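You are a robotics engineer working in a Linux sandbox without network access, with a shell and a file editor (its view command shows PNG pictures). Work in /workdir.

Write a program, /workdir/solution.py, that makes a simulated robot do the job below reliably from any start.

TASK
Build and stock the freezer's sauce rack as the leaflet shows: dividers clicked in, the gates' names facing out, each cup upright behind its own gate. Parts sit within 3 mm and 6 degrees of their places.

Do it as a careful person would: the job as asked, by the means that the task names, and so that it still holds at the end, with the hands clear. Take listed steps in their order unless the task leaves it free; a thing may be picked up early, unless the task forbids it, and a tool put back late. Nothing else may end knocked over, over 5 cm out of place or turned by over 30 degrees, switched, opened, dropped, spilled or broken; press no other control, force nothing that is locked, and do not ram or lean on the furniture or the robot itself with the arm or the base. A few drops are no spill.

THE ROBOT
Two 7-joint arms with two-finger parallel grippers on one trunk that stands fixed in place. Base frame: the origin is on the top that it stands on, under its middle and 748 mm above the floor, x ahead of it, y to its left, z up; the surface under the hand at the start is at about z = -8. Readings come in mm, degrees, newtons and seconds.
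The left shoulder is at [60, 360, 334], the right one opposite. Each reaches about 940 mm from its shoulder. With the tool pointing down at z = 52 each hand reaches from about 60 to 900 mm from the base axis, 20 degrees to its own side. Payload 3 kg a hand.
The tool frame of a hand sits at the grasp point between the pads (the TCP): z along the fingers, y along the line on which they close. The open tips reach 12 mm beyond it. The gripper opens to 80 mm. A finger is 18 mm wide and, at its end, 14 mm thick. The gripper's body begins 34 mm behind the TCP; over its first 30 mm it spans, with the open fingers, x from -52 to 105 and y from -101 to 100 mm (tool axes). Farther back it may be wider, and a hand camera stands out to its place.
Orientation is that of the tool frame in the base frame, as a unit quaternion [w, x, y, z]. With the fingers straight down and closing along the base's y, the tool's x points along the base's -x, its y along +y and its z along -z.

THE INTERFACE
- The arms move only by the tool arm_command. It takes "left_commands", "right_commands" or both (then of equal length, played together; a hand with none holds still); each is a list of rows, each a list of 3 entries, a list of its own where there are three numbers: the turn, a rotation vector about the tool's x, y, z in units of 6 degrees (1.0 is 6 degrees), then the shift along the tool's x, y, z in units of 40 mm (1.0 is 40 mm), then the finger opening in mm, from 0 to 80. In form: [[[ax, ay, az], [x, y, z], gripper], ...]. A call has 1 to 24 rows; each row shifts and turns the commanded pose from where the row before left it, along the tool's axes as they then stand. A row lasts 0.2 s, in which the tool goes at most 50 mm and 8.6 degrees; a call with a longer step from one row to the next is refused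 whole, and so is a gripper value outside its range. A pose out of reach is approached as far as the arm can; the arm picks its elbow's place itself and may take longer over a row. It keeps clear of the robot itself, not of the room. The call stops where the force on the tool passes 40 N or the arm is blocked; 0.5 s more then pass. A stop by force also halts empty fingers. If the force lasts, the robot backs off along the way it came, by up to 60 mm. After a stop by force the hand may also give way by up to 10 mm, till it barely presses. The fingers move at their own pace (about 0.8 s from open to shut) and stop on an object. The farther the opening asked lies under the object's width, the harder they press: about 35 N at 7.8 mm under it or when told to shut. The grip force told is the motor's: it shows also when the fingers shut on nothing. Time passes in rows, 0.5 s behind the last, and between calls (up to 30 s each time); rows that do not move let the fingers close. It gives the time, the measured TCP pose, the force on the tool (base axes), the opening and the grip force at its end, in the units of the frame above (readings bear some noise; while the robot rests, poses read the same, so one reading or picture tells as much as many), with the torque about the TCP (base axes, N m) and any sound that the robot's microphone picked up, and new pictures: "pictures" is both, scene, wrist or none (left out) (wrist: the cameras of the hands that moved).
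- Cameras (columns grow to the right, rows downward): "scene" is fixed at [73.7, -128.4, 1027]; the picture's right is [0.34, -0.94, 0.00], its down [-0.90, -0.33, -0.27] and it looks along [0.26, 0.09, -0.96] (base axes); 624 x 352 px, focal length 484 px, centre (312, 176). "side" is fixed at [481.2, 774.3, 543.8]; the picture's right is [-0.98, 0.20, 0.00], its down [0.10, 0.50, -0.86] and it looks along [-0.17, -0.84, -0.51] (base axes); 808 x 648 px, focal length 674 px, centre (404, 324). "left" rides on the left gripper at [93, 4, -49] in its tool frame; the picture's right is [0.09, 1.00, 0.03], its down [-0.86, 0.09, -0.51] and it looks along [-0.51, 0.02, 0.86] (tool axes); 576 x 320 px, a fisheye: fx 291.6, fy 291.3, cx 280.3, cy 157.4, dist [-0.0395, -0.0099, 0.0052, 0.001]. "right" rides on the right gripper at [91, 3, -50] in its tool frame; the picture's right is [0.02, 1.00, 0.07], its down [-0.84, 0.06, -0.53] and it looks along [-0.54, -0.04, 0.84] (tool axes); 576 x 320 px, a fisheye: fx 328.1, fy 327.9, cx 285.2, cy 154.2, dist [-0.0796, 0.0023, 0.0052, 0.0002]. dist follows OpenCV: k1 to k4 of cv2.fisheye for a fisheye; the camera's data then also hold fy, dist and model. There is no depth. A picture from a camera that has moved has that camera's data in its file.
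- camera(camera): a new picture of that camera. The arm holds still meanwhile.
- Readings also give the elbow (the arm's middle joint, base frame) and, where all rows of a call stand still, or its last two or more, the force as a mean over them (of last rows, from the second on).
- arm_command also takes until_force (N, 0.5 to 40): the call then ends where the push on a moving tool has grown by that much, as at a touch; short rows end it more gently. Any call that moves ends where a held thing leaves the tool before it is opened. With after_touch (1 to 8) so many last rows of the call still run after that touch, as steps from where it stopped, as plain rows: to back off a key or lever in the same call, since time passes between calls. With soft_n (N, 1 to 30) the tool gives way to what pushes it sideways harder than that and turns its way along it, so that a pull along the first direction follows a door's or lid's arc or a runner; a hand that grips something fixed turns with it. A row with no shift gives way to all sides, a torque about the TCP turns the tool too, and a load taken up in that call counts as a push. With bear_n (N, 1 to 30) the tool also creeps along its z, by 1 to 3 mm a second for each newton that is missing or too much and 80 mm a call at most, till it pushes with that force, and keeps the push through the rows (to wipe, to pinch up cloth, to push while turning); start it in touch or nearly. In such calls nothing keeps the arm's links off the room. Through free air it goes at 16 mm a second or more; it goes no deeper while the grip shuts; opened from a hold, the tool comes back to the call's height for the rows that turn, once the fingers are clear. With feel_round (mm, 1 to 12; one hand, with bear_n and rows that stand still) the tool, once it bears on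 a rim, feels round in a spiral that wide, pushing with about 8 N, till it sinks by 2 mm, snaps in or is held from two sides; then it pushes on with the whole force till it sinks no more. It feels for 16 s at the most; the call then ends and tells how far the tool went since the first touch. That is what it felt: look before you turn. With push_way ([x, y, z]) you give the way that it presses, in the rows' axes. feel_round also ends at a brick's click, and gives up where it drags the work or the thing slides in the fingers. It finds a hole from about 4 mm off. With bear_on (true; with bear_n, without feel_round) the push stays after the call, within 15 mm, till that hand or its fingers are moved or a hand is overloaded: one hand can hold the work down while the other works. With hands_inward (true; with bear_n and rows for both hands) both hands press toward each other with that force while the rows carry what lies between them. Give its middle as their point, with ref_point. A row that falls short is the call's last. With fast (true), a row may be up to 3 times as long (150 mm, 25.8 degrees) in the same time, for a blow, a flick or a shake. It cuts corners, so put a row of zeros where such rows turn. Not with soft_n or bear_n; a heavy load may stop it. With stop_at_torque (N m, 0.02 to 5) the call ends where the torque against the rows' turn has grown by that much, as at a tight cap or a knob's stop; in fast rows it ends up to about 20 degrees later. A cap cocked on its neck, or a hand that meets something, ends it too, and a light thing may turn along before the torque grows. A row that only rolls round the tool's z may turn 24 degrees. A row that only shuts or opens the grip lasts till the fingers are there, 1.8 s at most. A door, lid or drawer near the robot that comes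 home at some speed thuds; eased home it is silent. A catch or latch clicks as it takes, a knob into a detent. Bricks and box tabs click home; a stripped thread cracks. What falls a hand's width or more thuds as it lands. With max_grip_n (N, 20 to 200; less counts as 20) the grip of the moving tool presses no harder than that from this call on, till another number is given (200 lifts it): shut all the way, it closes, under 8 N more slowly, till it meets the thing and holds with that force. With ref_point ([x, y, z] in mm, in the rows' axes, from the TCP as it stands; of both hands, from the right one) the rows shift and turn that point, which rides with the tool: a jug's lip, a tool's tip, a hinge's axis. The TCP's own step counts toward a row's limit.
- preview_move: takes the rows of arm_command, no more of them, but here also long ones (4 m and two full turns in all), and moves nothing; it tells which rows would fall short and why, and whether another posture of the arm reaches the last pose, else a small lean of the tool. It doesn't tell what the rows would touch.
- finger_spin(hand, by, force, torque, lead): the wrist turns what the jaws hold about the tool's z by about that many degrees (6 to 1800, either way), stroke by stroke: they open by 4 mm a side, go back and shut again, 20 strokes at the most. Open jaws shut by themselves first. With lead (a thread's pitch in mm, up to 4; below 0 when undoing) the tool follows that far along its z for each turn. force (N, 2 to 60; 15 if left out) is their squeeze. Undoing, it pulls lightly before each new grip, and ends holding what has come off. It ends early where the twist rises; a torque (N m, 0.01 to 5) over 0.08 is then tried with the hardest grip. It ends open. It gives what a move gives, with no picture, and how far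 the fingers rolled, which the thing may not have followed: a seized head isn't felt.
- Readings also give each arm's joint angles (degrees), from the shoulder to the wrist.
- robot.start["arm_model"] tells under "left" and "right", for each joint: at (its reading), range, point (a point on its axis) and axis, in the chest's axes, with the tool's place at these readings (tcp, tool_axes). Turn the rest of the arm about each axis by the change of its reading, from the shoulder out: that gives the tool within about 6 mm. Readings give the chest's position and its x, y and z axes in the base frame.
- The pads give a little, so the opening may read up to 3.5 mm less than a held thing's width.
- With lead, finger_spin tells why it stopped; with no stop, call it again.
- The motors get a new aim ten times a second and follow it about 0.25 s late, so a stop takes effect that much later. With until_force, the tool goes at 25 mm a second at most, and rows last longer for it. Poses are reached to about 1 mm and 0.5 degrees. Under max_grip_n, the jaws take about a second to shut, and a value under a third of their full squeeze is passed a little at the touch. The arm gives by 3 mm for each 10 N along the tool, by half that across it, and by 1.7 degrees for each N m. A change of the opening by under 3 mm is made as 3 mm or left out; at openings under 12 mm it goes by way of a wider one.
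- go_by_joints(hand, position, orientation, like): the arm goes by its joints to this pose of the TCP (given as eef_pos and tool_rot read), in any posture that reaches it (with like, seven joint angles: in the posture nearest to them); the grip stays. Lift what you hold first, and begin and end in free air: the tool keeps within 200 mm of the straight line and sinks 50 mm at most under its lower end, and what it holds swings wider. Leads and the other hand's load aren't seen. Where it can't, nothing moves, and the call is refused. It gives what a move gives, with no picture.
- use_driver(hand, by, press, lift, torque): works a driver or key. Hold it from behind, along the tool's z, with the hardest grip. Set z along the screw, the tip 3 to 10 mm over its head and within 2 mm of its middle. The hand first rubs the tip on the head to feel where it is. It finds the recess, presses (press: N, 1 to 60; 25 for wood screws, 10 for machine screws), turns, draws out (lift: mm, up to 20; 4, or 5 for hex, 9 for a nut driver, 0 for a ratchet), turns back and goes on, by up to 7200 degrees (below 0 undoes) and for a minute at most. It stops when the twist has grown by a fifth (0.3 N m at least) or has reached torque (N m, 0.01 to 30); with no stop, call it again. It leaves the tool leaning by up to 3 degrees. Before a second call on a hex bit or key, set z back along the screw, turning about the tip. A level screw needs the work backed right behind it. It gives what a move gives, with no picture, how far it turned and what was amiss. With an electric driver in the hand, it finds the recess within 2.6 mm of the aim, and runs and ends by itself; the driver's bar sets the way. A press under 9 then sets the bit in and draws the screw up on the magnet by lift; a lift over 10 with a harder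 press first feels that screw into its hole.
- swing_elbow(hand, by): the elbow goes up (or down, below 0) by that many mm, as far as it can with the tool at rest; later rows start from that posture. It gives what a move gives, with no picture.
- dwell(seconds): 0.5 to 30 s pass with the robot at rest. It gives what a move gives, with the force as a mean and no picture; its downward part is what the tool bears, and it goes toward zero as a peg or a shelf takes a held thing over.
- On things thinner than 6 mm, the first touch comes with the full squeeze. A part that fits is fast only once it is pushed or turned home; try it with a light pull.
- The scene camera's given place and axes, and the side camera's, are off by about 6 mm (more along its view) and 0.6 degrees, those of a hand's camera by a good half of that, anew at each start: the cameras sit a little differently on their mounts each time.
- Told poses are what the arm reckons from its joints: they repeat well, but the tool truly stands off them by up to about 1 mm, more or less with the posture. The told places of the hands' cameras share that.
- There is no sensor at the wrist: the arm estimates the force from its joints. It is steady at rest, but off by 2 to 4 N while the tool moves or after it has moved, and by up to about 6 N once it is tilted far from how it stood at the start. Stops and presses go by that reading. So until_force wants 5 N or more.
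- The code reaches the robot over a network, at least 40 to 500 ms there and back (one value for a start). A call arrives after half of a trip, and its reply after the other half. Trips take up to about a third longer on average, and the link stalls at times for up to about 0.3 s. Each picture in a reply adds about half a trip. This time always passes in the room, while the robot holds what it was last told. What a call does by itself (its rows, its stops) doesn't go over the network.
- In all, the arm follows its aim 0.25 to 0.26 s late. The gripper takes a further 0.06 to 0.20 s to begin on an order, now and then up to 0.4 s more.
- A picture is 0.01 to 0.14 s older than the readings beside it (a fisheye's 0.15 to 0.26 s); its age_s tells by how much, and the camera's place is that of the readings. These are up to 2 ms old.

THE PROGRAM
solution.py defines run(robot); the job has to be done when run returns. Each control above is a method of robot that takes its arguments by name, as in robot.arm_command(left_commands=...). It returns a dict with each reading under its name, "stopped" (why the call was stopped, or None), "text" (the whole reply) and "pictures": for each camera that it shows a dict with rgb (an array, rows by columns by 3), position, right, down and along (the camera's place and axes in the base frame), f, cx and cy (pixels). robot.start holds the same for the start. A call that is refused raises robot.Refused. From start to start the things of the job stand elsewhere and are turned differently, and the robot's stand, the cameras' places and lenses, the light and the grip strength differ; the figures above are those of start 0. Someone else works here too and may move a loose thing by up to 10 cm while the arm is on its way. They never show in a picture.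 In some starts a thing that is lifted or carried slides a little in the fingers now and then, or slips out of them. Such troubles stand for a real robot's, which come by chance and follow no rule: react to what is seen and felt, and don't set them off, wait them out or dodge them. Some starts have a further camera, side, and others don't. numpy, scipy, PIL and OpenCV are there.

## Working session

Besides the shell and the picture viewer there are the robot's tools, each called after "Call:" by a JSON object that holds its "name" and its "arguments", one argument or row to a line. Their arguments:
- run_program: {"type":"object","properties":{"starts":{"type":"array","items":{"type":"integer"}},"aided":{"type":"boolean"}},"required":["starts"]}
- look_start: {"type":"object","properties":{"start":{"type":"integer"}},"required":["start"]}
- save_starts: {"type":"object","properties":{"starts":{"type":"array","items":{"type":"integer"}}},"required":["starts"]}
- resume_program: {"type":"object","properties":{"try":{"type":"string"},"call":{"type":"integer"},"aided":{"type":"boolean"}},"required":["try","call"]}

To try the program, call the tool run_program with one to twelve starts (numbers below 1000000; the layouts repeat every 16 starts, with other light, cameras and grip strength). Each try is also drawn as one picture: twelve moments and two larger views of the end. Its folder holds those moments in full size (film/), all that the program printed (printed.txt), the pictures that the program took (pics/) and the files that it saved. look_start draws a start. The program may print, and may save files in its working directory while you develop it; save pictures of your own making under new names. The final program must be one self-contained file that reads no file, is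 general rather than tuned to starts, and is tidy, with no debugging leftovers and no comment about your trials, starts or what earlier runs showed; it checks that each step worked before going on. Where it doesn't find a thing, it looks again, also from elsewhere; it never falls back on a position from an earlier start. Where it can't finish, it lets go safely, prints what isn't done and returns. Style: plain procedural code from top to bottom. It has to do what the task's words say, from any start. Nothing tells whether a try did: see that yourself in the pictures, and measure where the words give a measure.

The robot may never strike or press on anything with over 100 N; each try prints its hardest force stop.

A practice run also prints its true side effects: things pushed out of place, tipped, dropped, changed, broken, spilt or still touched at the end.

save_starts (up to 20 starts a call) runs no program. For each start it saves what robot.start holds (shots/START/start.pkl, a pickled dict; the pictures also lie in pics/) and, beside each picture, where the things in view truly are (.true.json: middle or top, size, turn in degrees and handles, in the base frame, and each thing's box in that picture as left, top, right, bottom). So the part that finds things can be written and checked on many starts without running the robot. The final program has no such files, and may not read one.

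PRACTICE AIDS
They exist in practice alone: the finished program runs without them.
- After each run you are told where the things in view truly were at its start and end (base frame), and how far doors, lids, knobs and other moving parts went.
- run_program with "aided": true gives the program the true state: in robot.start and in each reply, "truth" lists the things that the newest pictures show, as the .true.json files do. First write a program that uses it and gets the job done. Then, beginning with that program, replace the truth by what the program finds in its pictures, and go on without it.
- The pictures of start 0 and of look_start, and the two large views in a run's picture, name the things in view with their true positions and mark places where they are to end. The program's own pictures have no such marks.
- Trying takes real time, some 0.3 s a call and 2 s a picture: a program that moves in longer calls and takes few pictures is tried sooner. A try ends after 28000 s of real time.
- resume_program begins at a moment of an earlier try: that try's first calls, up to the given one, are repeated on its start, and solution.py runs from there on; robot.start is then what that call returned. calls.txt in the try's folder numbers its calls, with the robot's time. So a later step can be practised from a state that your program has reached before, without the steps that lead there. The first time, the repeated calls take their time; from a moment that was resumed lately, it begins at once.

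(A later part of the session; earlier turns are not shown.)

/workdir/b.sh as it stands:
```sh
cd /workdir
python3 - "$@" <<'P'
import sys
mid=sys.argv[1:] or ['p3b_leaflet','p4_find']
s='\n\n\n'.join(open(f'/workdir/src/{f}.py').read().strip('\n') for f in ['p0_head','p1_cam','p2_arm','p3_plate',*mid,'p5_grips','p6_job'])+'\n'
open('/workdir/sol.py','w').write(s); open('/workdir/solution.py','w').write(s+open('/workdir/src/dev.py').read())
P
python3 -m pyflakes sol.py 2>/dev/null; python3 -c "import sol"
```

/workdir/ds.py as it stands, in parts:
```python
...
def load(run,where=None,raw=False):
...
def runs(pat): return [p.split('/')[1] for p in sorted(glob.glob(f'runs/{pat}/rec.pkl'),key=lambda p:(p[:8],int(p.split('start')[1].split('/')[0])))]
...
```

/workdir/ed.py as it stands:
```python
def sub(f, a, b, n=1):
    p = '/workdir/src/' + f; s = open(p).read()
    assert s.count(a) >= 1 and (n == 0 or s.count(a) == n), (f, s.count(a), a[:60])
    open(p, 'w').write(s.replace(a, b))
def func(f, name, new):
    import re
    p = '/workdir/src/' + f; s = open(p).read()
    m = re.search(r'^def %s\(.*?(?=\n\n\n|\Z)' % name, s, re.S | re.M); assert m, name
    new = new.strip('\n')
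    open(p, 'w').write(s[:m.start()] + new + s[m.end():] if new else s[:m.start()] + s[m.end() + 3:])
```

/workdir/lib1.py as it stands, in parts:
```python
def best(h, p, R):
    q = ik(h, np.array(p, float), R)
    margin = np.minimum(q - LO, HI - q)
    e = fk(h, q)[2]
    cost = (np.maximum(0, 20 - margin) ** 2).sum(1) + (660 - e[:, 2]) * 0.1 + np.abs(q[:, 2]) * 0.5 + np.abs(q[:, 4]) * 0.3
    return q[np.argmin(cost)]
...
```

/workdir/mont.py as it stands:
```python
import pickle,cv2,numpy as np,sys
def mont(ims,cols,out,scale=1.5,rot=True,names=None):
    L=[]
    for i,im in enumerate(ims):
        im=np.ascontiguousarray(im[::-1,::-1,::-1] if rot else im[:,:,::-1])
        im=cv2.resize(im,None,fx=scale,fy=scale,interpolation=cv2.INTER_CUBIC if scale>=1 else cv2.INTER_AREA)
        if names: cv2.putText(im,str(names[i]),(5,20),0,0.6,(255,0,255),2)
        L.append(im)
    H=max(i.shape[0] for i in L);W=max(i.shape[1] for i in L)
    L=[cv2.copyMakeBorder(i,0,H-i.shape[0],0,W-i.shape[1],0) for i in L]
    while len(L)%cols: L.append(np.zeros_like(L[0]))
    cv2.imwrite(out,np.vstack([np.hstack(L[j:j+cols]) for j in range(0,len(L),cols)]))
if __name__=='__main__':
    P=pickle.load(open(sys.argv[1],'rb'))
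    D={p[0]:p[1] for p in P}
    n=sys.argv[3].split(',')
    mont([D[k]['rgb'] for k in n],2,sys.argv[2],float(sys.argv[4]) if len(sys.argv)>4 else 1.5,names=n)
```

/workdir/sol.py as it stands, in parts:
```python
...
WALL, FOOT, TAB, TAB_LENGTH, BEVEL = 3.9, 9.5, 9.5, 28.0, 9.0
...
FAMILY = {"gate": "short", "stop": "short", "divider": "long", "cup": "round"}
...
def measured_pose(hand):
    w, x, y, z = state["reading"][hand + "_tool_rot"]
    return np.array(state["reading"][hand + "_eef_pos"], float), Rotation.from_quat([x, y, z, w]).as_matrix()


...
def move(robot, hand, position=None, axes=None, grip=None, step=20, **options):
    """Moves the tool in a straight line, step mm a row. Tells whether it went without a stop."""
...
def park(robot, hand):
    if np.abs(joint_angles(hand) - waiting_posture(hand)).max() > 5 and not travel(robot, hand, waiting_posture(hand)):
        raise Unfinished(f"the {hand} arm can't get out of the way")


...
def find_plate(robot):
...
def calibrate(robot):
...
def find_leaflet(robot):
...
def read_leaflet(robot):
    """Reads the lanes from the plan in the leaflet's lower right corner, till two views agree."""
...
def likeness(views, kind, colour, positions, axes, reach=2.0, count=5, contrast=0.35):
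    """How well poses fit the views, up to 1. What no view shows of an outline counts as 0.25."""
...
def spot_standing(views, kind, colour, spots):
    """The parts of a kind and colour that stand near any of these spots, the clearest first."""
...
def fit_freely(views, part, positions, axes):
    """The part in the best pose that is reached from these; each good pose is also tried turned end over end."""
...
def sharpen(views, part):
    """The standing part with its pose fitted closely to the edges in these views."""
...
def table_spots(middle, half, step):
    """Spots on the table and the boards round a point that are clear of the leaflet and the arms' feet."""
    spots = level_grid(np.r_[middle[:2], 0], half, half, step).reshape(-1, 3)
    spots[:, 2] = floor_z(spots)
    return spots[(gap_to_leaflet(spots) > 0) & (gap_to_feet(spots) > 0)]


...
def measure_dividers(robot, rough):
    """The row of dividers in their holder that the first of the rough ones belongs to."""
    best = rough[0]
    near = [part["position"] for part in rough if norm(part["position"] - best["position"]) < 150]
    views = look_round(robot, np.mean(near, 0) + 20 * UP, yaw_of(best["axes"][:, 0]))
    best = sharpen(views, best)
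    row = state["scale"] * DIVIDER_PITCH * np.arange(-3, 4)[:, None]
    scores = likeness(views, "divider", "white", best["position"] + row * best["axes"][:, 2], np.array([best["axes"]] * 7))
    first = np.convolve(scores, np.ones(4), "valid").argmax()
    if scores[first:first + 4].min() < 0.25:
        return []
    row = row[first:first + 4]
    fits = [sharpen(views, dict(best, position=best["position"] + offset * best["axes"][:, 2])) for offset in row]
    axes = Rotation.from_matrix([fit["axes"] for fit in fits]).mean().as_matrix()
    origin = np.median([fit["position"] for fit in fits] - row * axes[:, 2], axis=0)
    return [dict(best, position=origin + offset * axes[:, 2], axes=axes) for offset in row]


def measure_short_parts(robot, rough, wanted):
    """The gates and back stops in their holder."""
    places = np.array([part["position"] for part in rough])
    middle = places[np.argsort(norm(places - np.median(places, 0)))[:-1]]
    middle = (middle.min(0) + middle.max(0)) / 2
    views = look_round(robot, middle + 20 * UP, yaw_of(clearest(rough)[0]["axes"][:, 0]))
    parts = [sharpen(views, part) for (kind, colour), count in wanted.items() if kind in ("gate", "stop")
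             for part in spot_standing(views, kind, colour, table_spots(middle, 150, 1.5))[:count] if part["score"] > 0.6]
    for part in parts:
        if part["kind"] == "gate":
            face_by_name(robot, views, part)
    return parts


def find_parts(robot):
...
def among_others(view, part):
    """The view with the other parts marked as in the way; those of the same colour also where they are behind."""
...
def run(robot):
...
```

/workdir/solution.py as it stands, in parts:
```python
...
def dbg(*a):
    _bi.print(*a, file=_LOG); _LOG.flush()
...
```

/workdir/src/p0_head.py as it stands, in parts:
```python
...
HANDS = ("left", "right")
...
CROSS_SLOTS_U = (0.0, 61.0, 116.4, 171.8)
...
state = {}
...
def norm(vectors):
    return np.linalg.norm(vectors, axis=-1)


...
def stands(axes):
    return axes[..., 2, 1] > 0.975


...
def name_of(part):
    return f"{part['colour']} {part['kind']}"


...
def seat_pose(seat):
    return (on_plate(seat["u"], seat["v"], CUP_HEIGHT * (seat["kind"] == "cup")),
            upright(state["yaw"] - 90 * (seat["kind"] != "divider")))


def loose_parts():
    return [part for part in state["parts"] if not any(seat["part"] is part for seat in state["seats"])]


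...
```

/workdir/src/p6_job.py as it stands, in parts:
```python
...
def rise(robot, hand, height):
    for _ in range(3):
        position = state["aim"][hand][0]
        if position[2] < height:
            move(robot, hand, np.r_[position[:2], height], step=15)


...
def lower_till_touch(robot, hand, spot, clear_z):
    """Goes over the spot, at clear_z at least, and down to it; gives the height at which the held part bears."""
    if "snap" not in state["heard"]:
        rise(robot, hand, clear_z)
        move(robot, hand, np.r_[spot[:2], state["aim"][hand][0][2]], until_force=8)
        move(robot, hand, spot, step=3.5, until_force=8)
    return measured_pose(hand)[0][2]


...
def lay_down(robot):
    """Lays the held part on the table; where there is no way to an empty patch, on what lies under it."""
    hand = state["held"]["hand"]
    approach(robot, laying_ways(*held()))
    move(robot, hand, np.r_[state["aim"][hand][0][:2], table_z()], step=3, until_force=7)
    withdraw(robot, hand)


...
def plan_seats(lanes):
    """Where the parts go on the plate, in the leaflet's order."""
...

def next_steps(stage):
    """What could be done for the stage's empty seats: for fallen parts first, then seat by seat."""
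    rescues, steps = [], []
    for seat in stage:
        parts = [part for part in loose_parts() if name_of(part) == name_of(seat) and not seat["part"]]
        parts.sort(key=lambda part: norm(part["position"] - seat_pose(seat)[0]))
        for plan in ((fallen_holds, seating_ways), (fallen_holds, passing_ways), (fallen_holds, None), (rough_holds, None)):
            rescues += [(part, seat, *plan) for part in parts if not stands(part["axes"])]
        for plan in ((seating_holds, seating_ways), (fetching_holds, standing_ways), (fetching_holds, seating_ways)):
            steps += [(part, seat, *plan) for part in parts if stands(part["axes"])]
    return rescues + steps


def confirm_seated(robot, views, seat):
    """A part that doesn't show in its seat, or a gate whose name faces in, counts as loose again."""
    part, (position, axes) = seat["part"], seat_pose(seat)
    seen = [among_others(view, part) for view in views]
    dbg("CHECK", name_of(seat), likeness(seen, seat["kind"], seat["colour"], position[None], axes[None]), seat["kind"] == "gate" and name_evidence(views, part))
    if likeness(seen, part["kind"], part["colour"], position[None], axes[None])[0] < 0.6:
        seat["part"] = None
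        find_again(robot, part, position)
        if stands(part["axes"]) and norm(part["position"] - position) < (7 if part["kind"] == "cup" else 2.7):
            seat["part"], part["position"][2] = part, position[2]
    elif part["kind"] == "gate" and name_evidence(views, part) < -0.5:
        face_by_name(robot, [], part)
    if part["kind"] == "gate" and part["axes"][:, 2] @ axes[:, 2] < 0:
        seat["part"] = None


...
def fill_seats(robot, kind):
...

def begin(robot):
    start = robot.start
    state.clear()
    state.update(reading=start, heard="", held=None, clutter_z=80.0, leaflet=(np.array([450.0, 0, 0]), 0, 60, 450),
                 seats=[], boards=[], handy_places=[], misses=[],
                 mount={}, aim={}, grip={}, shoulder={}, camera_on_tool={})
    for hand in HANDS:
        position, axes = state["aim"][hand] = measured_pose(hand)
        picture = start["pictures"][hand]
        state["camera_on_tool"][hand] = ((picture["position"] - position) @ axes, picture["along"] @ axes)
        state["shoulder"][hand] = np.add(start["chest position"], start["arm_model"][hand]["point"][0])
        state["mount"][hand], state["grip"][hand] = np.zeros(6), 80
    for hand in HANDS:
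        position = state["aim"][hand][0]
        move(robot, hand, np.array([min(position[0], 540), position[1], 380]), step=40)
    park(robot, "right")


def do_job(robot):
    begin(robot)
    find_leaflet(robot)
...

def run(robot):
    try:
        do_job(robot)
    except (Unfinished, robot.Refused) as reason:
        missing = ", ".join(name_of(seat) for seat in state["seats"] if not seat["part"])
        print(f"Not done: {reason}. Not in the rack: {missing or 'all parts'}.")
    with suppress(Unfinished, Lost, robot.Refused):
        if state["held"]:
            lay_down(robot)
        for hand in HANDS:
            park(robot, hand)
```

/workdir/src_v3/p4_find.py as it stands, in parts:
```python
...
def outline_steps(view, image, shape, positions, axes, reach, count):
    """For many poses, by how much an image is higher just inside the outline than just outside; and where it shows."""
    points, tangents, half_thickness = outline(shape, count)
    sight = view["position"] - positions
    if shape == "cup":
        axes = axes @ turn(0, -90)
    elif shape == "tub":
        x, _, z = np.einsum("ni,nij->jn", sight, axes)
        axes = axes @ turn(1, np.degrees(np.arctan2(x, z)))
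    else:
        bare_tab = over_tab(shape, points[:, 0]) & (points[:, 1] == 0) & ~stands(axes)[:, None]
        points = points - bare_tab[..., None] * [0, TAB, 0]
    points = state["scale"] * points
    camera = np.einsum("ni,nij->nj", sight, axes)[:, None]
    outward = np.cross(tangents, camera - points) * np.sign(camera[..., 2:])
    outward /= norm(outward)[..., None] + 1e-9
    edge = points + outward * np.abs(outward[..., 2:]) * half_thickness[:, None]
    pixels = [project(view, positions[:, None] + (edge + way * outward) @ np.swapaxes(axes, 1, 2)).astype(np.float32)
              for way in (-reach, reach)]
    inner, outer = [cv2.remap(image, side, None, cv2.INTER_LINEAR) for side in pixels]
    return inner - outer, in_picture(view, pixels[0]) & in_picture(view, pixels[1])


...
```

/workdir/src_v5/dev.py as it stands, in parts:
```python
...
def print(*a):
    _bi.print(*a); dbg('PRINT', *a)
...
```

```bash
cd /workdir && grep -n -iE "40|stopped" runs/025_start55/log.txt | grep -v "changed by as much" | grep -i "stopped" | cut -c1-420; for s in 55 60 61; do grep -B1 -A1 REFUSED runs/025_start$s/log.txt | sed 's/, /,/g' | cut -c1-330 | head -8; done; grep -h "CHECK black" runs/02[15]*/log.txt runs/017*/log.txt | awk '{print $4}' | sort | head -20 | tr '\n' ' '
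```

```text
409:446 734.2 arm r lower_till_touch<feel_cup_down<set_down<seat_held_part<bring [382.1, -26.5, 52.5] F [0.5, -0.3, -1.6] o 49.4 17.6 q [36, 21, 8, 138, 9, 28, 36] ['stopped in row 18 (right hand): the force on the tool passed its limit at 40 N (the readings are from after the stop); the commanded pose is now the measured on']
334 576.0 go_ r approach<set_down<seat_held_part<bring [391.5,-403.8,130.8] F [1.1,-0.8,0.0] o 49.1 17.2 q [87,42,-96,156,68,70,-40] 
334 REFUSED go_by_joints approach<set_down<seat_held_part<bring [ 57.  -4. -70. 148.  28.  42.   5.] it found no way there; nothing moved
335 578.5 go_ r approach<set_down<seat_held_part<bring [401.9,-404.8,110.9] F [0.3,0.1,-1.5] o 49.1 16.8 q [72,18,-82,152,47,55,-17] 
380 preview approach<bring ["left hand would fall short: row 1,2,3,4 (row 1: the arm would meet the robot's body; short by 6.0 mm and 0.0 degrees; no clear posture reaches the last pose "]
380 REFUSED go_by_joints approach<bring [ 28.  62.  59.  96. -50.  45. -35.] it found no way there; nothing moved
381 685.6 go_ l approach<bring [186.4,-328.4,110.4] F [1.7,1.8,1.4] o 55.9 0.0 q [29,63,60,94,-47,48,-44] 
381 REFUSED go_by_joints approach<bring [ 28.  62.  59.  96. -50.  45. -35.] it found no way there; nothing moved
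382 687.5 go_ l approach<bring [186.4,-328.6,110.1] F [0.5,-0.4,2.5] o 55.9 0.1 q [29,69,64,88,-48,59,-68] 
--
386 preview approach<bring ["left hand would fall short: row 1,2,3,4 (row 1: the arm would meet the robot's body; short by 5.0 mm and 0.0 degrees; no clear posture reaches the last pose "]
386 REFUSED go_by_joints approach<bring [ 20.  81.  77.  94. -74.  60. -27.] it found no way there; nothing moved
470 preview approach<bring ["left hand would fall short: row 2,3,4 (row 2: the arm would meet the robot's body; short by 19.0 mm and 0.0 degrees; no clear posture reaches the last pose fr"]
470 REFUSED go_by_joints approach<bring [ 40.  43.  39. 108. -26.  27. -29.] it found no way there; nothing moved
471 852.2 go_ l approach<bring [171.9,-305.7,109.0] F [-0.7,-0.6,1.6] o 58.7 0.1 q [35,50,48,104,-32,36,-42] 
471 REFUSED go_by_joints approach<bring [ 40.  43.  39. 108. -26.  27. -29.] it found no way there; nothing moved
471 REFUSED go_by_joints approach<bring [ 37.  46.  44. 106. -30.  32. -35.] it found no way there; nothing moved
472 854.6 go_ l approach<bring [180.0,-307.0,116.3] F [-1.2,0.5,0.7] o 58.7 0.1 q [27,62,61,95,-42,54,-68] 
473 preview approach<bring ["left hand would fall short: row 2,3,4 (row 2: the arm would meet the robot's body; short by 19.0 mm and 0.0 degrees; no clear posture reaches the last pose fr"]
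473 REFUSED go_by_joints approach<bring [ 19.  69.  69. 103. -70.  48.  -7.] it found no way there; nothing moved
[0.43] [0.48] [0.52] [0.55] [0.55] [0.56] [0.58] [0.59] [0.59] [0.61] [0.61] [0.62] [0.62] [0.62] [0.63] [0.63] [0.63] [0.64] [0.64] [0.64] 
```

```bash
cd /workdir && cat > t33.py <<'P'
from ds import *
from multiprocessing import Pool
def one(run):
    V=load(run);S=pickle.load(open(f'runs/{run}/rec.pkl','rb'))['snaps']
    chk=[v for v in V if v['where']=='look<check_seats'];out=[]
    for k,kind in enumerate(('gate','stop','cup')):
        vs=chk[3*k:3*k+3];state.update(pickle.loads(S[vs[0]['n']-1]))
        for seat in state['seats']:
            if seat['kind']!=kind:continue
            seen=[among_others(v,seat['part']) for v in vs];p,a=seat_pose(seat)
            L=lambda seen,p:likeness(seen,kind,seat['colour'],p[None],a[None])[0]
            neg=max(L(seen,seat_pose(dict(seat,u=u))[0]) for u in CROSS_SLOTS_U if abs(u-seat['u'])>5) if kind!='cup' else 0
            out.append((k,L(seen,p),neg,L([among_others(v,seat['part']) for v in chk[3*k-3:3*k]],p) if k else 0,seat['v'],int(run.split('start')[1])))
    return out
with Pool(2) as p: A=np.vstack(p.map(one,runs('025*')+runs('017*')))
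np.set_printoptions(precision=2)
for k in range(3):
    B=A[A[:,0]==k];print(k,np.sort(B[:,1])[:8],np.sort(B[:,2])[-5:],np.sort(B[:,3])[-5:]);print(B[np.argsort(B[:,1])[:5],4:].tolist())
P
OMP_NUM_THREADS=1 python3 t33.py; grep -n "camera.*look<check_seats" runs/025_start53/log.txt | sed -n 4,6p; cat show.py | head -20
```

```text
0 [0.65 0.66 0.69 0.69 0.71 0.73 0.73 0.74] [0.11 0.12 0.12 0.13 0.14] [0. 0. 0. 0. 0.]
[[63.0, 36.0], [-63.0, 37.0], [-63.0, 59.0], [-63.0, 60.0], [-63.0, 41.0]]
1 [0.43 0.48 0.52 0.55 0.55 0.58 0.59 0.62] [0.24 0.25 0.27 0.32 0.35] [0.35 0.35 0.38 0.39 0.4 ]
[[0.0, 59.0], [0.0, 53.0], [0.0, 38.0], [0.0, 41.0], [0.0, 36.0]]
2 [0.49 0.49 0.7  0.71 0.73 0.73 0.73 0.74] [0. 0. 0. 0. 0.] [0.06 0.07 0.07 0.07 0.08]
[[63.0, 31.0], [63.0, 37.0], [63.0, 37.0], [63.0, 41.0], [63.0, 31.0]]
274:301 camera right look<check_seats
277:305 camera left look<check_seats
280:309 camera right look<check_seats
import pickle,sys
from mont import mont
ims=[];N=[]
for a in sys.argv[3:]:
    run,ns=a.split(':');R={r['n']:r for r in pickle.load(open(f'runs/{run}/rec.pkl','rb'))['rec']}
    for n in ns.split(','):
        n=int(n);n=sorted(R)[n] if n<0 else n
        im=R[n]['pic']['rgb'];ims.append(im if R[n]['camera'] in('left','right') else im[::-1,::-1]);N.append(f'{run}:{n}')
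mont(ims,int(sys.argv[1]),'v/a.png',float(sys.argv[2]),names=N)
```

```bash
cd /workdir && grep -n "camera.*find_again<confirm" runs/025_start53/log.txt | cut -c1-30; python3 show.py 3 0.9 025_start53:301,305,309,$(grep "camera.*find_again<confirm" runs/025_start53/log.txt | tail -3 | awk '{printf "%s%s",(NR>1?",":""),$1}')
```

```text
284:312 camera right look<look
287:316 camera left look<look_
290:320 camera right look<look
293:323 camera right look<look
295:326 camera right look<look
297:329 camera right look<look
```

View /workdir/v/a.png

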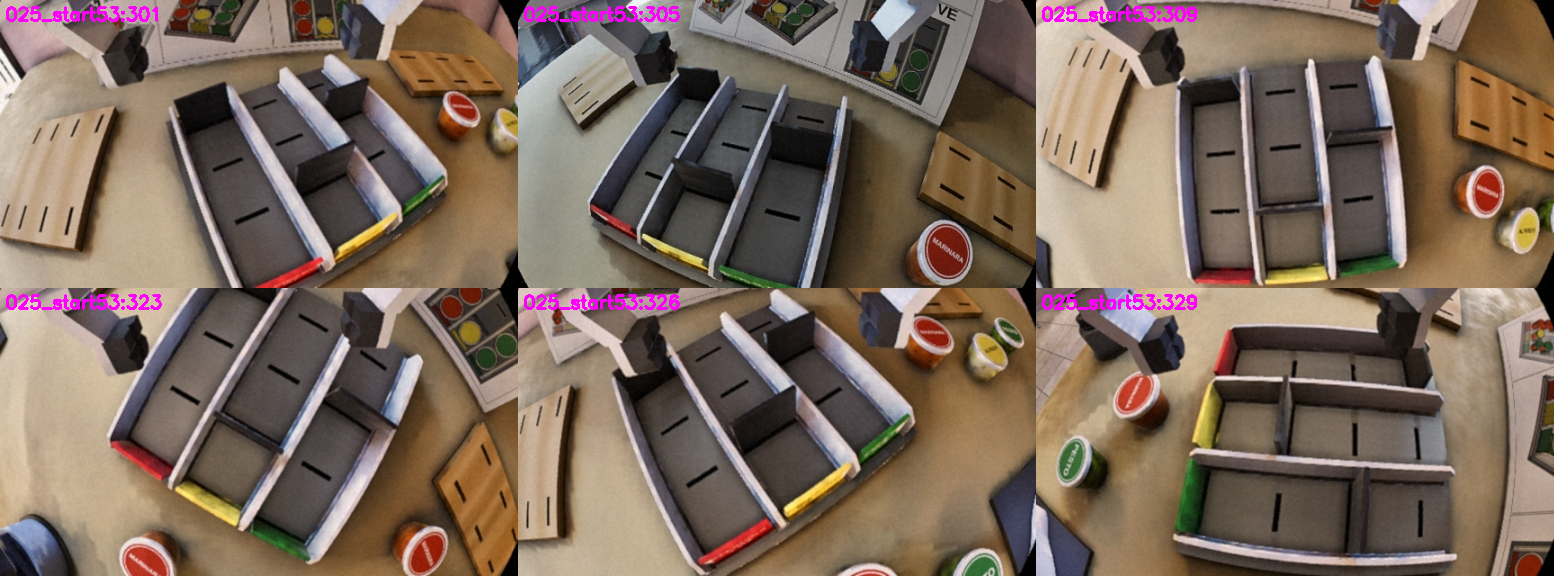

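```bash
cd /workdir && cat > t34.py <<'P'
from ds import *
from multiprocessing import Pool
PAR=[(2,5,.35),(2,9,.15),(2,9,.07),(3,9,.15),(3,9,.35),(1.3,9,.15)]
def one(run):
    V=load(run);S=pickle.load(open(f'runs/{run}/rec.pkl','rb'))['snaps']
    chk=[v for v in V if v['where']=='look<check_seats'];out=[]
    vs=chk[3:6];state.update(pickle.loads(S[vs[0]['n']-1]))
    for seat in state['seats']:
        if seat['kind']!='stop':continue
        seen=[among_others(v,seat['part']) for v in vs];emp=[among_others(v,seat['part']) for v in chk[:3]];p,a=seat_pose(seat)
        out.append([[likeness(s[:m],'stop','black',p[None],a[None],*q)[0] for m in (3,2) for q in PAR] for s in (seen,emp)])
    return out
with Pool(2) as p: A=np.vstack(p.map(one,runs('025*')+runs('017*')))
np.set_printoptions(precision=2)
for i,q in enumerate(PAR*2): print(q,np.sort(A[:,0,i])[:5],np.sort(A[:,1,i])[-5:],np.median(A[:,:,i],0))
P
OMP_NUM_THREADS=1 python3 t34.py
```

```text
(2, 5, 0.35) [0.43 0.48 0.52 0.55 0.55] [0.35 0.35 0.38 0.39 0.4 ] [0.72 0.26]
(2, 9, 0.15) [0.57 0.58 0.58 0.6  0.6 ] [0.44 0.44 0.44 0.45 0.46] [0.77 0.31]
(2, 9, 0.07) [0.57 0.58 0.59 0.59 0.6 ] [0.49 0.5  0.5  0.5  0.52] [0.77 0.34]
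(3, 9, 0.15) [0.62 0.64 0.65 0.67 0.68] [0.48 0.48 0.49 0.51 0.54] [0.81 0.34]
(3, 9, 0.35) [0.6  0.6  0.61 0.62 0.63] [0.4  0.41 0.41 0.42 0.48] [0.76 0.3 ]
(1.3, 9, 0.15) [0.33 0.37 0.42 0.42 0.42] [0.36 0.36 0.37 0.38 0.42] [0.71 0.23]
(2, 5, 0.35) [0.38 0.43 0.44 0.44 0.47] [0.36 0.37 0.37 0.37 0.43] [0.67 0.24]
(2, 9, 0.15) [0.43 0.46 0.49 0.5  0.5 ] [0.41 0.42 0.43 0.43 0.44] [0.72 0.3 ]
(2, 9, 0.07) [0.42 0.47 0.48 0.5  0.5 ] [0.46 0.46 0.46 0.48 0.49] [0.73 0.34]
(3, 9, 0.15) [0.53 0.54 0.54 0.54 0.55] [0.44 0.44 0.45 0.46 0.48] [0.71 0.33]
(3, 9, 0.35) [0.52 0.53 0.54 0.54 0.55] [0.37 0.37 0.4  0.4  0.4 ] [0.67 0.28]
(1.3, 9, 0.15) [0.32 0.34 0.36 0.36 0.42] [0.39 0.39 0.42 0.43 0.45] [0.73 0.23]
```

```bash
cd /workdir && python3 - <<'P'
from ed import *
sub('p6_job.py','position[None], axes[None])[0] < 0.6:','position[None], axes[None], 3, 9)[0] < 0.5:')
sub('p6_job.py','position[None], axes[None]), seat','position[None], axes[None], 3, 9), seat')
sub('p6_job.py','move(robot, hand, spot, step=3.5, until_force=8)','move(robot, hand, spot, step=2.4, until_force=8)')
func('p6_job.py','next_steps','''
def next_steps(stage):
    """What could be done for the stage's empty seats: for fallen parts first, then seat by seat."""
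    for_fallen = ((fallen_holds, seating_ways), (fallen_holds, passing_ways), (fallen_holds, None), (rough_holds, None))
    for_standing = ((seating_holds, seating_ways), (fetching_holds, standing_ways), (fetching_holds, seating_ways))
    rescues, steps = [], []
    for seat in stage:
        parts = [part for part in loose_parts() if name_of(part) == name_of(seat) and not seat["part"]]
        parts.sort(key=lambda part: norm(part["position"] - seat_pose(seat)[0]))
        rescues += [(part, seat, *plan) for plan in for_fallen for part in parts if not stands(part["axes"])]
        steps += [(part, seat, *plan) for plan in for_standing for part in parts if stands(part["axes"])]
    return rescues + steps
''')
func('p6_job.py','begin','''
def begin(robot):
    """Notes how the robot stands, and raises the hands."""
    start = robot.start
    state.clear()
    state.update(reading=start, heard="", held=None, seats=[], boards=[], handy_places=[], misses=[],
                 mount={}, aim={}, grip={}, shoulder={}, camera_on_tool={})
    # Till the work and the leaflet are measured, the arms stay high and out of the table's far part.
    state.update(clutter_z=80.0, leaflet=(np.array([450.0, 0, 0]), 0, 60, 450))
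    for hand in HANDS:
        position, axes = state["aim"][hand] = measured_pose(hand)
        picture = start["pictures"][hand]
        state["camera_on_tool"][hand] = ((picture["position"] - position) @ axes, picture["along"] @ axes)
        state["shoulder"][hand] = np.add(start["chest position"], start["arm_model"][hand]["point"][0])
        state["mount"][hand], state["grip"][hand] = np.zeros(6), 80
    for hand in HANDS:
        position = state["aim"][hand][0]
        move(robot, hand, np.array([min(position[0], 540), position[1], 380]), step=40)
    park(robot, "right")
''')
func('p6_job.py','do_job','''
def clear_hands(robot):
    """Lays down what is still held, and takes both arms away from the work."""
    with suppress(Unfinished, Lost, robot.Refused):
        for hand in HANDS:
            rise(robot, hand, state["clutter_z"] + 60)
        if state["held"]:
            lay_down(robot)
    for hand in HANDS:
        with suppress(Unfinished, Lost):
            park(robot, hand)
''')
func('p6_job.py','run','''
def run(robot):
    try:
        begin(robot)
        find_leaflet(robot)
        find_plate(robot)
        calibrate(robot)
        state["seats"] = plan_seats(read_leaflet(robot))
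        find_parts(robot)
        for kind in ("divider", "gate", "stop", "cup"):
            fill_seats(robot, kind)
    except Exception as reason:
        missing = [name_of(seat) for seat in state["seats"] if not seat["part"]] if state["seats"] else ["all parts"]
        print(f"Not done: {reason}. Still out of the rack: {', '.join(missing) or 'nothing'}.")
    clear_hands(robot)
''')
P
./b.sh; awk 'length>120 && !/dbg\(/ {print FILENAME": "FNR": "$0}' src/p*.py
```

```text
src/p4_find.py: 41:         points, half_thickness = points - bare_tab[..., None] * [0, TAB, 0], np.where(bare_tab, WALL / 2, half_thickness)
src/p4_find.py: 200:     return fit_freely(views, part, np.vstack([part["position"], positions[best]]), np.vstack([[part["axes"]], axes[best]]))
src/p4_find.py: 289:     scores = likeness(views, "divider", "white", best["position"] + row * best["axes"][:, 2], np.array([best["axes"]] * 7))
src/p4_find.py: 307:              for part in spot_standing(views, kind, colour, table_spots(middle, 150, 1.5))[:count] if part["score"] > 0.6]
src/p5_grips.py: 206:     return sum(norm(hold[0] - miss[0]) < 7 and abs(hold[1][:, 1] @ miss[1][:, 1]) > 0.97 for miss in state["misses"]) > 1
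src/p6_job.py: 301:     """Frees a fallen part, by sliding it or by taking a loose cup from its side. Tells whether there was a way to try."""
```

```bash
cd /workdir && python3 - <<'P'
from ed import *
sub('p4_find.py','''        points, half_thickness = points - bare_tab[..., None] * [0, TAB, 0], np.where(bare_tab, WALL / 2, half_thickness)
''','''        points = points - bare_tab[..., None] * [0, TAB, 0]
        half_thickness = np.where(bare_tab, WALL / 2, half_thickness)
''')
sub('p4_find.py','''    return fit_freely(views, part, np.vstack([part["position"], positions[best]]), np.vstack([[part["axes"]], axes[best]]))''',
'''    positions, axes = np.vstack([part["position"], positions[best]]), np.vstack([[part["axes"]], axes[best]])
    return fit_freely(views, part, positions, axes)''')
sub('p4_find.py','''    scores = likeness(views, "divider", "white", best["position"] + row * best["axes"][:, 2], np.array([best["axes"]] * 7))
''','''    places = best["position"] + row * best["axes"][:, 2]
    scores = likeness(views, "divider", "white", places, np.array([best["axes"]] * len(row)))
''')
sub('p4_find.py','''    fits = [sharpen(views, dict(best, position=best["position"] + offset * best["axes"][:, 2])) for offset in row]
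''','''    fits = [sharpen(views, dict(best, position=place)) for place in places[first:first + 4]]
''')
sub('p4_find.py','''    parts = [sharpen(views, part) for (kind, colour), count in wanted.items() if kind in ("gate", "stop")
             for part in spot_standing(views, kind, colour, table_spots(middle, 150, 1.5))[:count] if part["score"] > 0.6]''',
'''    spots = table_spots(middle, 150, 1.5)
    parts = [sharpen(views, part) for (kind, colour), count in wanted.items() if FAMILY[kind] == "short"
             for part in spot_standing(views, kind, colour, spots)[:count] if part["score"] > 0.6]''')
sub('p5_grips.py','''    return sum(norm(hold[0] - miss[0]) < 7 and abs(hold[1][:, 1] @ miss[1][:, 1]) > 0.97 for miss in state["misses"]) > 1''',
'''    return sum(norm(hold[0] - position) < 7 and abs(hold[1][:, 1] @ axes[:, 1]) > 0.97
               for position, axes in state["misses"]) > 1''')
sub('p6_job.py','"""Frees a fallen part, by sliding it or by taking a loose cup from its side. Tells whether there was a way to try."""','"""Frees a fallen part: slides it, or takes a loose cup from its side. Tells whether there was a way to try."""')
sub('p6_job.py','''    except Exception as reason:
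''','''    except Exception as reason:
        dbg(_tb.format_exc())
''')
P
./b.sh; cat > fin.sh <<'P'
cd /workdir; ./b.sh; grep -v '^ *dbg(' sol.py > solution.py; python3 -c "import solution"; awk 'length>120' solution.py; grep -c dbg solution.py; wc -l solution.py; md5sum solution.py
P
chmod +x fin.sh; ./drop.sh "divider=.2,gate=.25,stop=.25,cup=.2"
```

```text
(no output)
```

Call:
{"name": "run_program", "arguments": {
  "starts": [62,63,64,65,66,67],
  "aided": true
}}

```text
start 62: the program ran to its end; ended at 2194 s after 1310 calls; force stops 0; side effects: none; picture: runs/026_start62/film.png
truly, at the start (base frame, mm): red marinara gate middle [450.0, -195.0, 18.0], turned 86.0 degrees; black back stop middle [445.0, -274.0, 25.0], turned 86.0 degrees; red marinara cup middle [348.0, -402.0, 13.0], turned -85.0 degrees; red marinara cup middle [232.0, -384.0, 13.0], turned -158.0 degrees; red marinara cup middle [206.0, -290.0, 13.0], turned -93.0 degrees; yellow alfredo gate middle [440.0, -353.0, 18.0], turned 86.0 degrees; black back stop middle [504.0, -278.0, 25.0], turned 86.0 degrees; yellow alfredo cup middle [298.0, -236.0, 13.0], turned -73.0 degrees; green pesto gate middle [509.0, -198.0, 18.0], turned 86.0 degrees; black back stop middle [499.0, -357.0, 25.0], turned 86.0 degrees; green pesto cup middle [366.0, -310.0, 13.0], turned -98.0 degrees; green pesto cup middle [376.0, -229.0, 13.0], turned -96.0 degrees; white divider middle [308.0, 323.0, 17.0], turned 93.0 degrees; white divider middle [311.0, 277.0, 17.0], turned 93.0 degrees; white divider middle [313.0, 232.0, 17.0], turned 93.0 degrees; white divider middle [315.0, 186.0, 17.0], turned 93.0 degrees
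truly, at the end (base frame, mm): red marinara gate middle [266.0, 23.0, 17.0], turned -80.0 degrees; black back stop middle [442.0, 52.0, 25.0], turned 99.0 degrees; red marinara cup middle [354.0, 38.0, 27.0], turned -69.0 degrees; red marinara cup middle [410.0, 47.0, 27.0], turned -71.0 degrees; red marinara cup middle [297.0, 27.0, 27.0], turned 176.0 degrees; yellow alfredo gate middle [277.0, -43.0, 17.0], turned -80.0 degrees; black back stop middle [340.0, -31.0, 25.0], turned 100.0 degrees; yellow alfredo cup middle [305.0, -37.0, 27.0], turned -165.0 degrees; green pesto gate middle [288.0, -107.0, 17.0], turned -80.0 degrees; black back stop middle [407.0, -86.0, 25.0], turned 100.0 degrees; green pesto cup middle [376.0, -91.0, 27.0], turned -23.0 degrees; green pesto cup middle [318.0, -101.0, 27.0], turned -76.0 degrees; white divider middle [357.0, 70.0, 17.0], turned 100.0 degrees; white divider middle [368.0, 6.0, 17.0], turned 100.0 degrees; white divider middle [378.0, -58.0, 17.0], turned 100.0 degrees; white divider middle [389.0, -123.0, 17.0], turned 100.0 degrees

start 63: the program ran to its end; ended at 1868 s after 1047 calls; force stops 0; side effects: none; picture: runs/026_start63/film.png
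truly, at the start (base frame, mm): red marinara gate middle [456.0, -193.0, 23.0], turned -84.0 degrees; black back stop middle [463.0, -270.0, 31.0], turned 99.0 degrees; red marinara cup middle [345.0, -250.0, 18.0], turned 76.0 degrees; red marinara cup middle [390.0, -362.0, 18.0], turned 165.0 degrees; red marinara cup middle [315.0, -176.0, 18.0], turned -108.0 degrees; yellow alfredo gate middle [514.0, -187.0, 23.0], turned -84.0 degrees; black back stop middle [521.0, -265.0, 31.0], turned -84.0 degrees; yellow alfredo cup middle [241.0, -270.0, 18.0], turned 2.0 degrees; green pesto gate middle [529.0, -342.0, 23.0], turned -84.0 degrees; black back stop middle [471.0, -348.0, 31.0], turned 96.0 degrees; green pesto cup middle [245.0, -173.0, 18.0], turned -83.0 degrees; green pesto cup middle [219.0, -353.0, 18.0], turned -66.0 degrees; white divider middle [369.0, 388.0, 23.0], turned 101.0 degrees; white divider middle [377.0, 344.0, 23.0], turned 101.0 degrees; white divider middle [386.0, 300.0, 23.0], turned 101.0 degrees; white divider middle [394.0, 256.0, 23.0], turned 101.0 degrees
truly, at the end (base frame, mm): red marinara gate middle [242.0, 84.0, 23.0], turned -97.0 degrees; black back stop middle [417.0, 64.0, 30.0], turned 83.0 degrees; red marinara cup middle [329.0, 73.0, 32.0], turned 142.0 degrees; red marinara cup middle [385.0, 67.0, 32.0], turned 172.0 degrees; red marinara cup middle [274.0, 80.0, 32.0], turned -117.0 degrees; yellow alfredo gate middle [234.0, 20.0, 23.0], turned -97.0 degrees; black back stop middle [297.0, 13.0, 30.0], turned -97.0 degrees; yellow alfredo cup middle [266.0, 17.0, 32.0], turned 33.0 degrees; green pesto gate middle [227.0, -43.0, 23.0], turned -97.0 degrees; black back stop middle [345.0, -58.0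, 30.0], turned 83.0 degrees; green pesto cup middle [258.0, -48.0, 32.0], turned -66.0 degrees; green pesto cup middle [315.0, -53.0, 32.0], turned -118.0 degrees; white divider middle [341.0, 105.0, 22.0], turned 83.0 degrees; white divider middle [333.0, 41.0, 22.0], turned 83.0 degrees; white divider middle [326.0, -23.0, 22.0], turned 83.0 degrees; white divider middle [318.0, -87.0, 22.0], turned 83.0 degrees

start 64: the program ran to its end; ended at 3778 s after 1861 calls; force stops 1, the hardest at 40 N; side effects: lane marinara1 broken; picture: runs/026_start64/film.png
truly, at the start (base frame, mm): red marinara gate middle [513.0, -260.0, 18.0], turned 101.0 degrees; black back stop middle [502.0, -182.0, 25.0], turned 98.0 degrees; red marinara cup middle [375.0, -282.0, 13.0], turned -88.0 degrees; red marinara cup middle [351.0, -171.0, 13.0], turned -93.0 degrees; red marinara cup middle [376.0, -367.0, 13.0], turned -75.0 degrees; yellow alfredo gate middle [444.0, -190.0, 18.0], turned -82.0 degrees; black back stop middle [455.0, -268.0, 25.0], turned -78.0 degrees; yellow alfredo cup middle [230.0, -278.0, 13.0], turned -10.0 degrees; green pesto gate middle [524.0, -338.0, 18.0], turned 98.0 degrees; black back stop middle [465.0, -346.0, 25.0], turned -82.0 degrees; green pesto cup middle [311.0, -407.0, 13.0], turned -111.0 degrees; green pesto cup middle [195.0, -156.0, 13.0], turned 93.0 degrees; white divider middle [316.0, 314.0, 17.0], turned 92.0 degrees; white divider middle [317.0, 269.0, 17.0], turned 92.0 degrees; white divider middle [319.0, 224.0, 17.0], turned 92.0 degrees; white divider middle [320.0, 178.0, 17.0], turned 91.0 degrees
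truly, at the end (base frame, mm): red marinara gate middle [223.0, 53.0, 17.0], turned -82.0 degrees; black back stop middle [359.0, -60.0, 25.0], turned -83.0 degrees; red marinara cup middle [392.0, -297.0, 13.0], turned -74.0 degrees; red marinara cup middle [301.0, -217.0, 14.0], turned -34.0 degrees; red marinara cup middle [376.0, -367.0, 13.0], turned -75.0 degrees; yellow alfredo gate middle [231.0, -11.0, 17.0], turned -82.0 degrees; black back stop middle [398.0, 77.0, 25.0], turned 97.0 degrees; yellow alfredo cup middle [262.0, -8.0, 27.0], turned -16.0 degrees; green pesto gate middle [240.0, -76.0, 17.0], turned -83.0 degrees; black back stop middle [294.0, -3.0, 25.0], turned -82.0 degrees; green pesto cup middle [311.0, -407.0, 13.0], turned -111.0 degrees; green pesto cup middle [195.0, -156.0, 13.0], turned 93.0 degrees; white divider middle [314.0, 98.0, 17.0], turned 98.0 degrees; white divider middle [322.0, 34.0, 17.0], turned 98.0 degrees; white divider middle [331.0, -31.0, 17.0], turned 98.0 degrees; white divider middle [340.0, -95.0, 17.0], turned 98.0 degrees
Not done: the cups don't go into place. Still out of the rack: red cup, red cup, red cup, green cup, green cup.

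start 65: the program ran to its end; ended at 1157 s after 617 calls; force stops 0; side effects: none; picture: runs/026_start65/film.png
truly, at the start (base frame, mm): red marinara gate middle [537.0, -186.0, 16.0], turned 94.0 degrees; black back stop middle [474.0, -113.0, 24.0], turned 94.0 degrees; red marinara cup middle [264.0, -252.0, 12.0], turned -65.0 degrees; red marinara cup middle [336.0, -342.0, 12.0], turned -37.0 degrees; red marinara cup middle [257.0, -161.0, 12.0], turned -100.0 degrees; yellow alfredo gate middle [485.0, -267.0, 16.0], turned -86.0 degrees; black back stop middle [479.0, -190.0, 24.0], turned 95.0 degrees; yellow alfredo cup middle [372.0, -234.0, 12.0], turned 87.0 degrees; green pesto gate middle [531.0, -109.0, 16.0], turned -83.0 degrees; black back stop middle [543.0, -263.0, 24.0], turned -86.0 degrees; green pesto cup middle [244.0, -355.0, 12.0], turned -21.0 degrees; green pesto cup middle [167.0, -58.0, 12.0], turned -91.0 degrees; white divider middle [331.0, 358.0, 16.0], turned 101.0 degrees; white divider middle [340.0, 314.0, 16.0], turned 101.0 degrees; white divider middle [348.0, 271.0, 16.0], turned 101.0 degrees; white divider middle [357.0, 227.0, 16.0], turned 101.0 degrees
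truly, at the end (base frame, mm): red marinara gate middle [240.0, 89.0, 16.0], turned -78.0 degrees; black back stop middle [410.0, 124.0, 23.0], turned 102.0 degrees; red marinara cup middle [324.0, 106.0, 25.0], turned 21.0 degrees; red marinara cup middle [379.0, 119.0, 25.0], turned 3.0 degrees; red marinara cup middle [270.0, 95.0, 25.0], turned -105.0 degrees; yellow alfredo gate middle [254.0, 27.0, 16.0], turned -78.0 degrees; black back stop middle [314.0, 39.0, 23.0], turned 102.0 degrees; yellow alfredo cup middle [283.0, 33.0, 25.0], turned 112.0 degrees; green pesto gate middle [267.0, -36.0, 16.0], turned -78.0 degrees; black back stop middle [382.0, -12.0, 23.0], turned -78.0 degrees; green pesto cup middle [351.0, -17.0, 25.0], turned -56.0 degrees; green pesto cup middle [297.0, -29.0, 25.0], turned -75.0 degrees; white divider middle [326.0, 139.0, 16.0], turned 102.0 degrees; white divider middle [339.0, 77.0, 16.0], turned 102.0 degrees; white divider middle [352.0, 15.0, 16.0], turned 102.0 degrees; white divider middle [365.0, -47.0, 16.0], turned 102.0 degrees

start 66: the program ran to its end; ended at 1293 s after 700 calls; force stops 0; side effects: none; picture: runs/026_start66/film.png
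truly, at the start (base frame, mm): red marinara gate middle [465.0, -225.0, 23.0], turned -77.0 degrees; black back stop middle [521.0, -211.0, 30.0], turned -77.0 degrees; red marinara cup middle [280.0, -287.0, 18.0], turned -70.0 degrees; red marinara cup middle [354.0, -168.0, 18.0], turned 26.0 degrees; red marinara cup middle [223.0, -248.0, 18.0], turned -97.0 degrees; yellow alfredo gate middle [503.0, -138.0, 23.0], turned -76.0 degrees; black back stop middle [448.0, -151.0, 30.0], turned 103.0 degrees; yellow alfredo cup middle [132.0, -147.0, 18.0], turned -71.0 degrees; green pesto gate middle [483.0, -299.0, 23.0], turned -77.0 degrees; black back stop middle [538.0, -285.0, 30.0], turned 103.0 degrees; green pesto cup middle [137.0, -72.0, 18.0], turned -104.0 degrees; green pesto cup middle [256.0, -125.0, 18.0], turned -101.0 degrees; white divider middle [267.0, 379.0, 23.0], turned 103.0 degrees; white divider middle [276.0, 337.0, 23.0], turned 102.0 degrees; white divider middle [286.0, 294.0, 23.0], turned 103.0 degrees; white divider middle [296.0, 251.0, 23.0], turned 103.0 degrees
truly, at the end (base frame, mm): red marinara gate middle [233.0, 133.0, 23.0], turned -83.0 degrees; black back stop middle [301.0, 79.0, 30.0], turned -83.0 degrees; red marinara cup middle [372.0, 150.0, 32.0], turned -23.0 degrees; red marinara cup middle [263.0, 137.0, 32.0], turned 74.0 degrees; red marinara cup middle [318.0, 144.0, 32.0], turned -67.0 degrees; yellow alfredo gate middle [240.0, 72.0, 23.0], turned -83.0 degrees; black back stop middle [403.0, 153.0, 30.0], turned 97.0 degrees; yellow alfredo cup middle [269.0, 75.0, 32.0], turned 21.0 degrees; green pesto gate middle [248.0, 9.0, 23.0], turned -83.0 degrees; black back stop middle [363.0,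 23.0, 30.0], turned -83.0 degrees; green pesto cup middle [332.0, 19.0, 32.0], turned -82.0 degrees; green pesto cup middle [278.0, 12.0, 32.0], turned -25.0 degrees; white divider middle [322.0, 176.0, 22.0], turned 97.0 degrees; white divider middle [329.0, 113.0, 22.0], turned 97.0 degrees; white divider middle [336.0, 51.0, 22.0], turned 97.0 degrees; white divider middle [344.0, -11.0, 22.0], turned 97.0 degrees

start 67: the program ran to its end; ended at 1223 s after 750 calls; force stops 0; side effects: none; picture: runs/026_start67/film.png
truly, at the start (base frame, mm): red marinara gate middle [433.0, -465.0, 16.0], turned 94.0 degrees; black back stop middle [364.0, -315.0, 23.0], turned -86.0 degrees; red marinara cup middle [198.0, -293.0, 11.0], turned -92.0 degrees; red marinara cup middle [154.0, -199.0, 11.0], turned -98.0 degrees; red marinara cup middle [193.0, -529.0, 11.0], turned -2.0 degrees; yellow alfredo gate middle [375.0, -469.0, 16.0], turned 94.0 degrees; black back stop middle [427.0, -388.0, 23.0], turned 94.0 degrees; yellow alfredo cup middle [278.0, -299.0, 11.0], turned -93.0 degrees; green pesto gate middle [370.0, -392.0, 16.0], turned 94.0 degrees; black back stop middle [422.0, -311.0, 23.0], turned -86.0 degrees; green pesto cup middle [252.0, -363.0, 11.0], turned -96.0 degrees; green pesto cup middle [256.0, -467.0, 11.0], turned 122.0 degrees; white divider middle [365.0, 248.0, 15.0], turned 104.0 degrees; white divider middle [376.0, 205.0, 15.0], turned 104.0 degrees; white divider middle [386.0, 162.0, 15.0], turned 104.0 degrees; white divider middle [396.0, 119.0, 15.0], turned 104.0 degrees
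truly, at the end (base frame, mm): red marinara gate middle [259.0, -17.0, 15.0], turned -106.0 degrees; black back stop middle [301.0, -95.0, 23.0], turned -106.0 degrees; red marinara cup middle [343.0, -42.0, 25.0], turned -153.0 degrees; red marinara cup middle [289.0, -27.0, 25.0], turned 144.0 degrees; red marinara cup middle [397.0, -57.0, 25.0], turned 144.0 degrees; yellow alfredo gate middle [242.0, -78.0, 15.0], turned -106.0 degrees; black back stop middle [337.0, -172.0, 23.0], turned 74.0 degrees; yellow alfredo cup middle [271.0, -88.0, 25.0], turned -35.0 degrees; green pesto gate middle [224.0, -139.0, 15.0], turned -106.0 degrees; black back stop middle [426.0, -65.0, 23.0], turned -106.0 degrees; green pesto cup middle [254.0, -148.0, 25.0], turned -127.0 degrees; green pesto cup middle [307.0, -164.0, 25.0], turned -142.0 degrees; white divider middle [359.0, -13.0, 15.0], turned 74.0 degrees; white divider middle [341.0, -74.0, 15.0], turned 74.0 degrees; white divider middle [323.0, -135.0, 15.0], turned 74.0 degrees; white divider middle [306.0, -196.0, 15.0], turned 74.0 degrees
```

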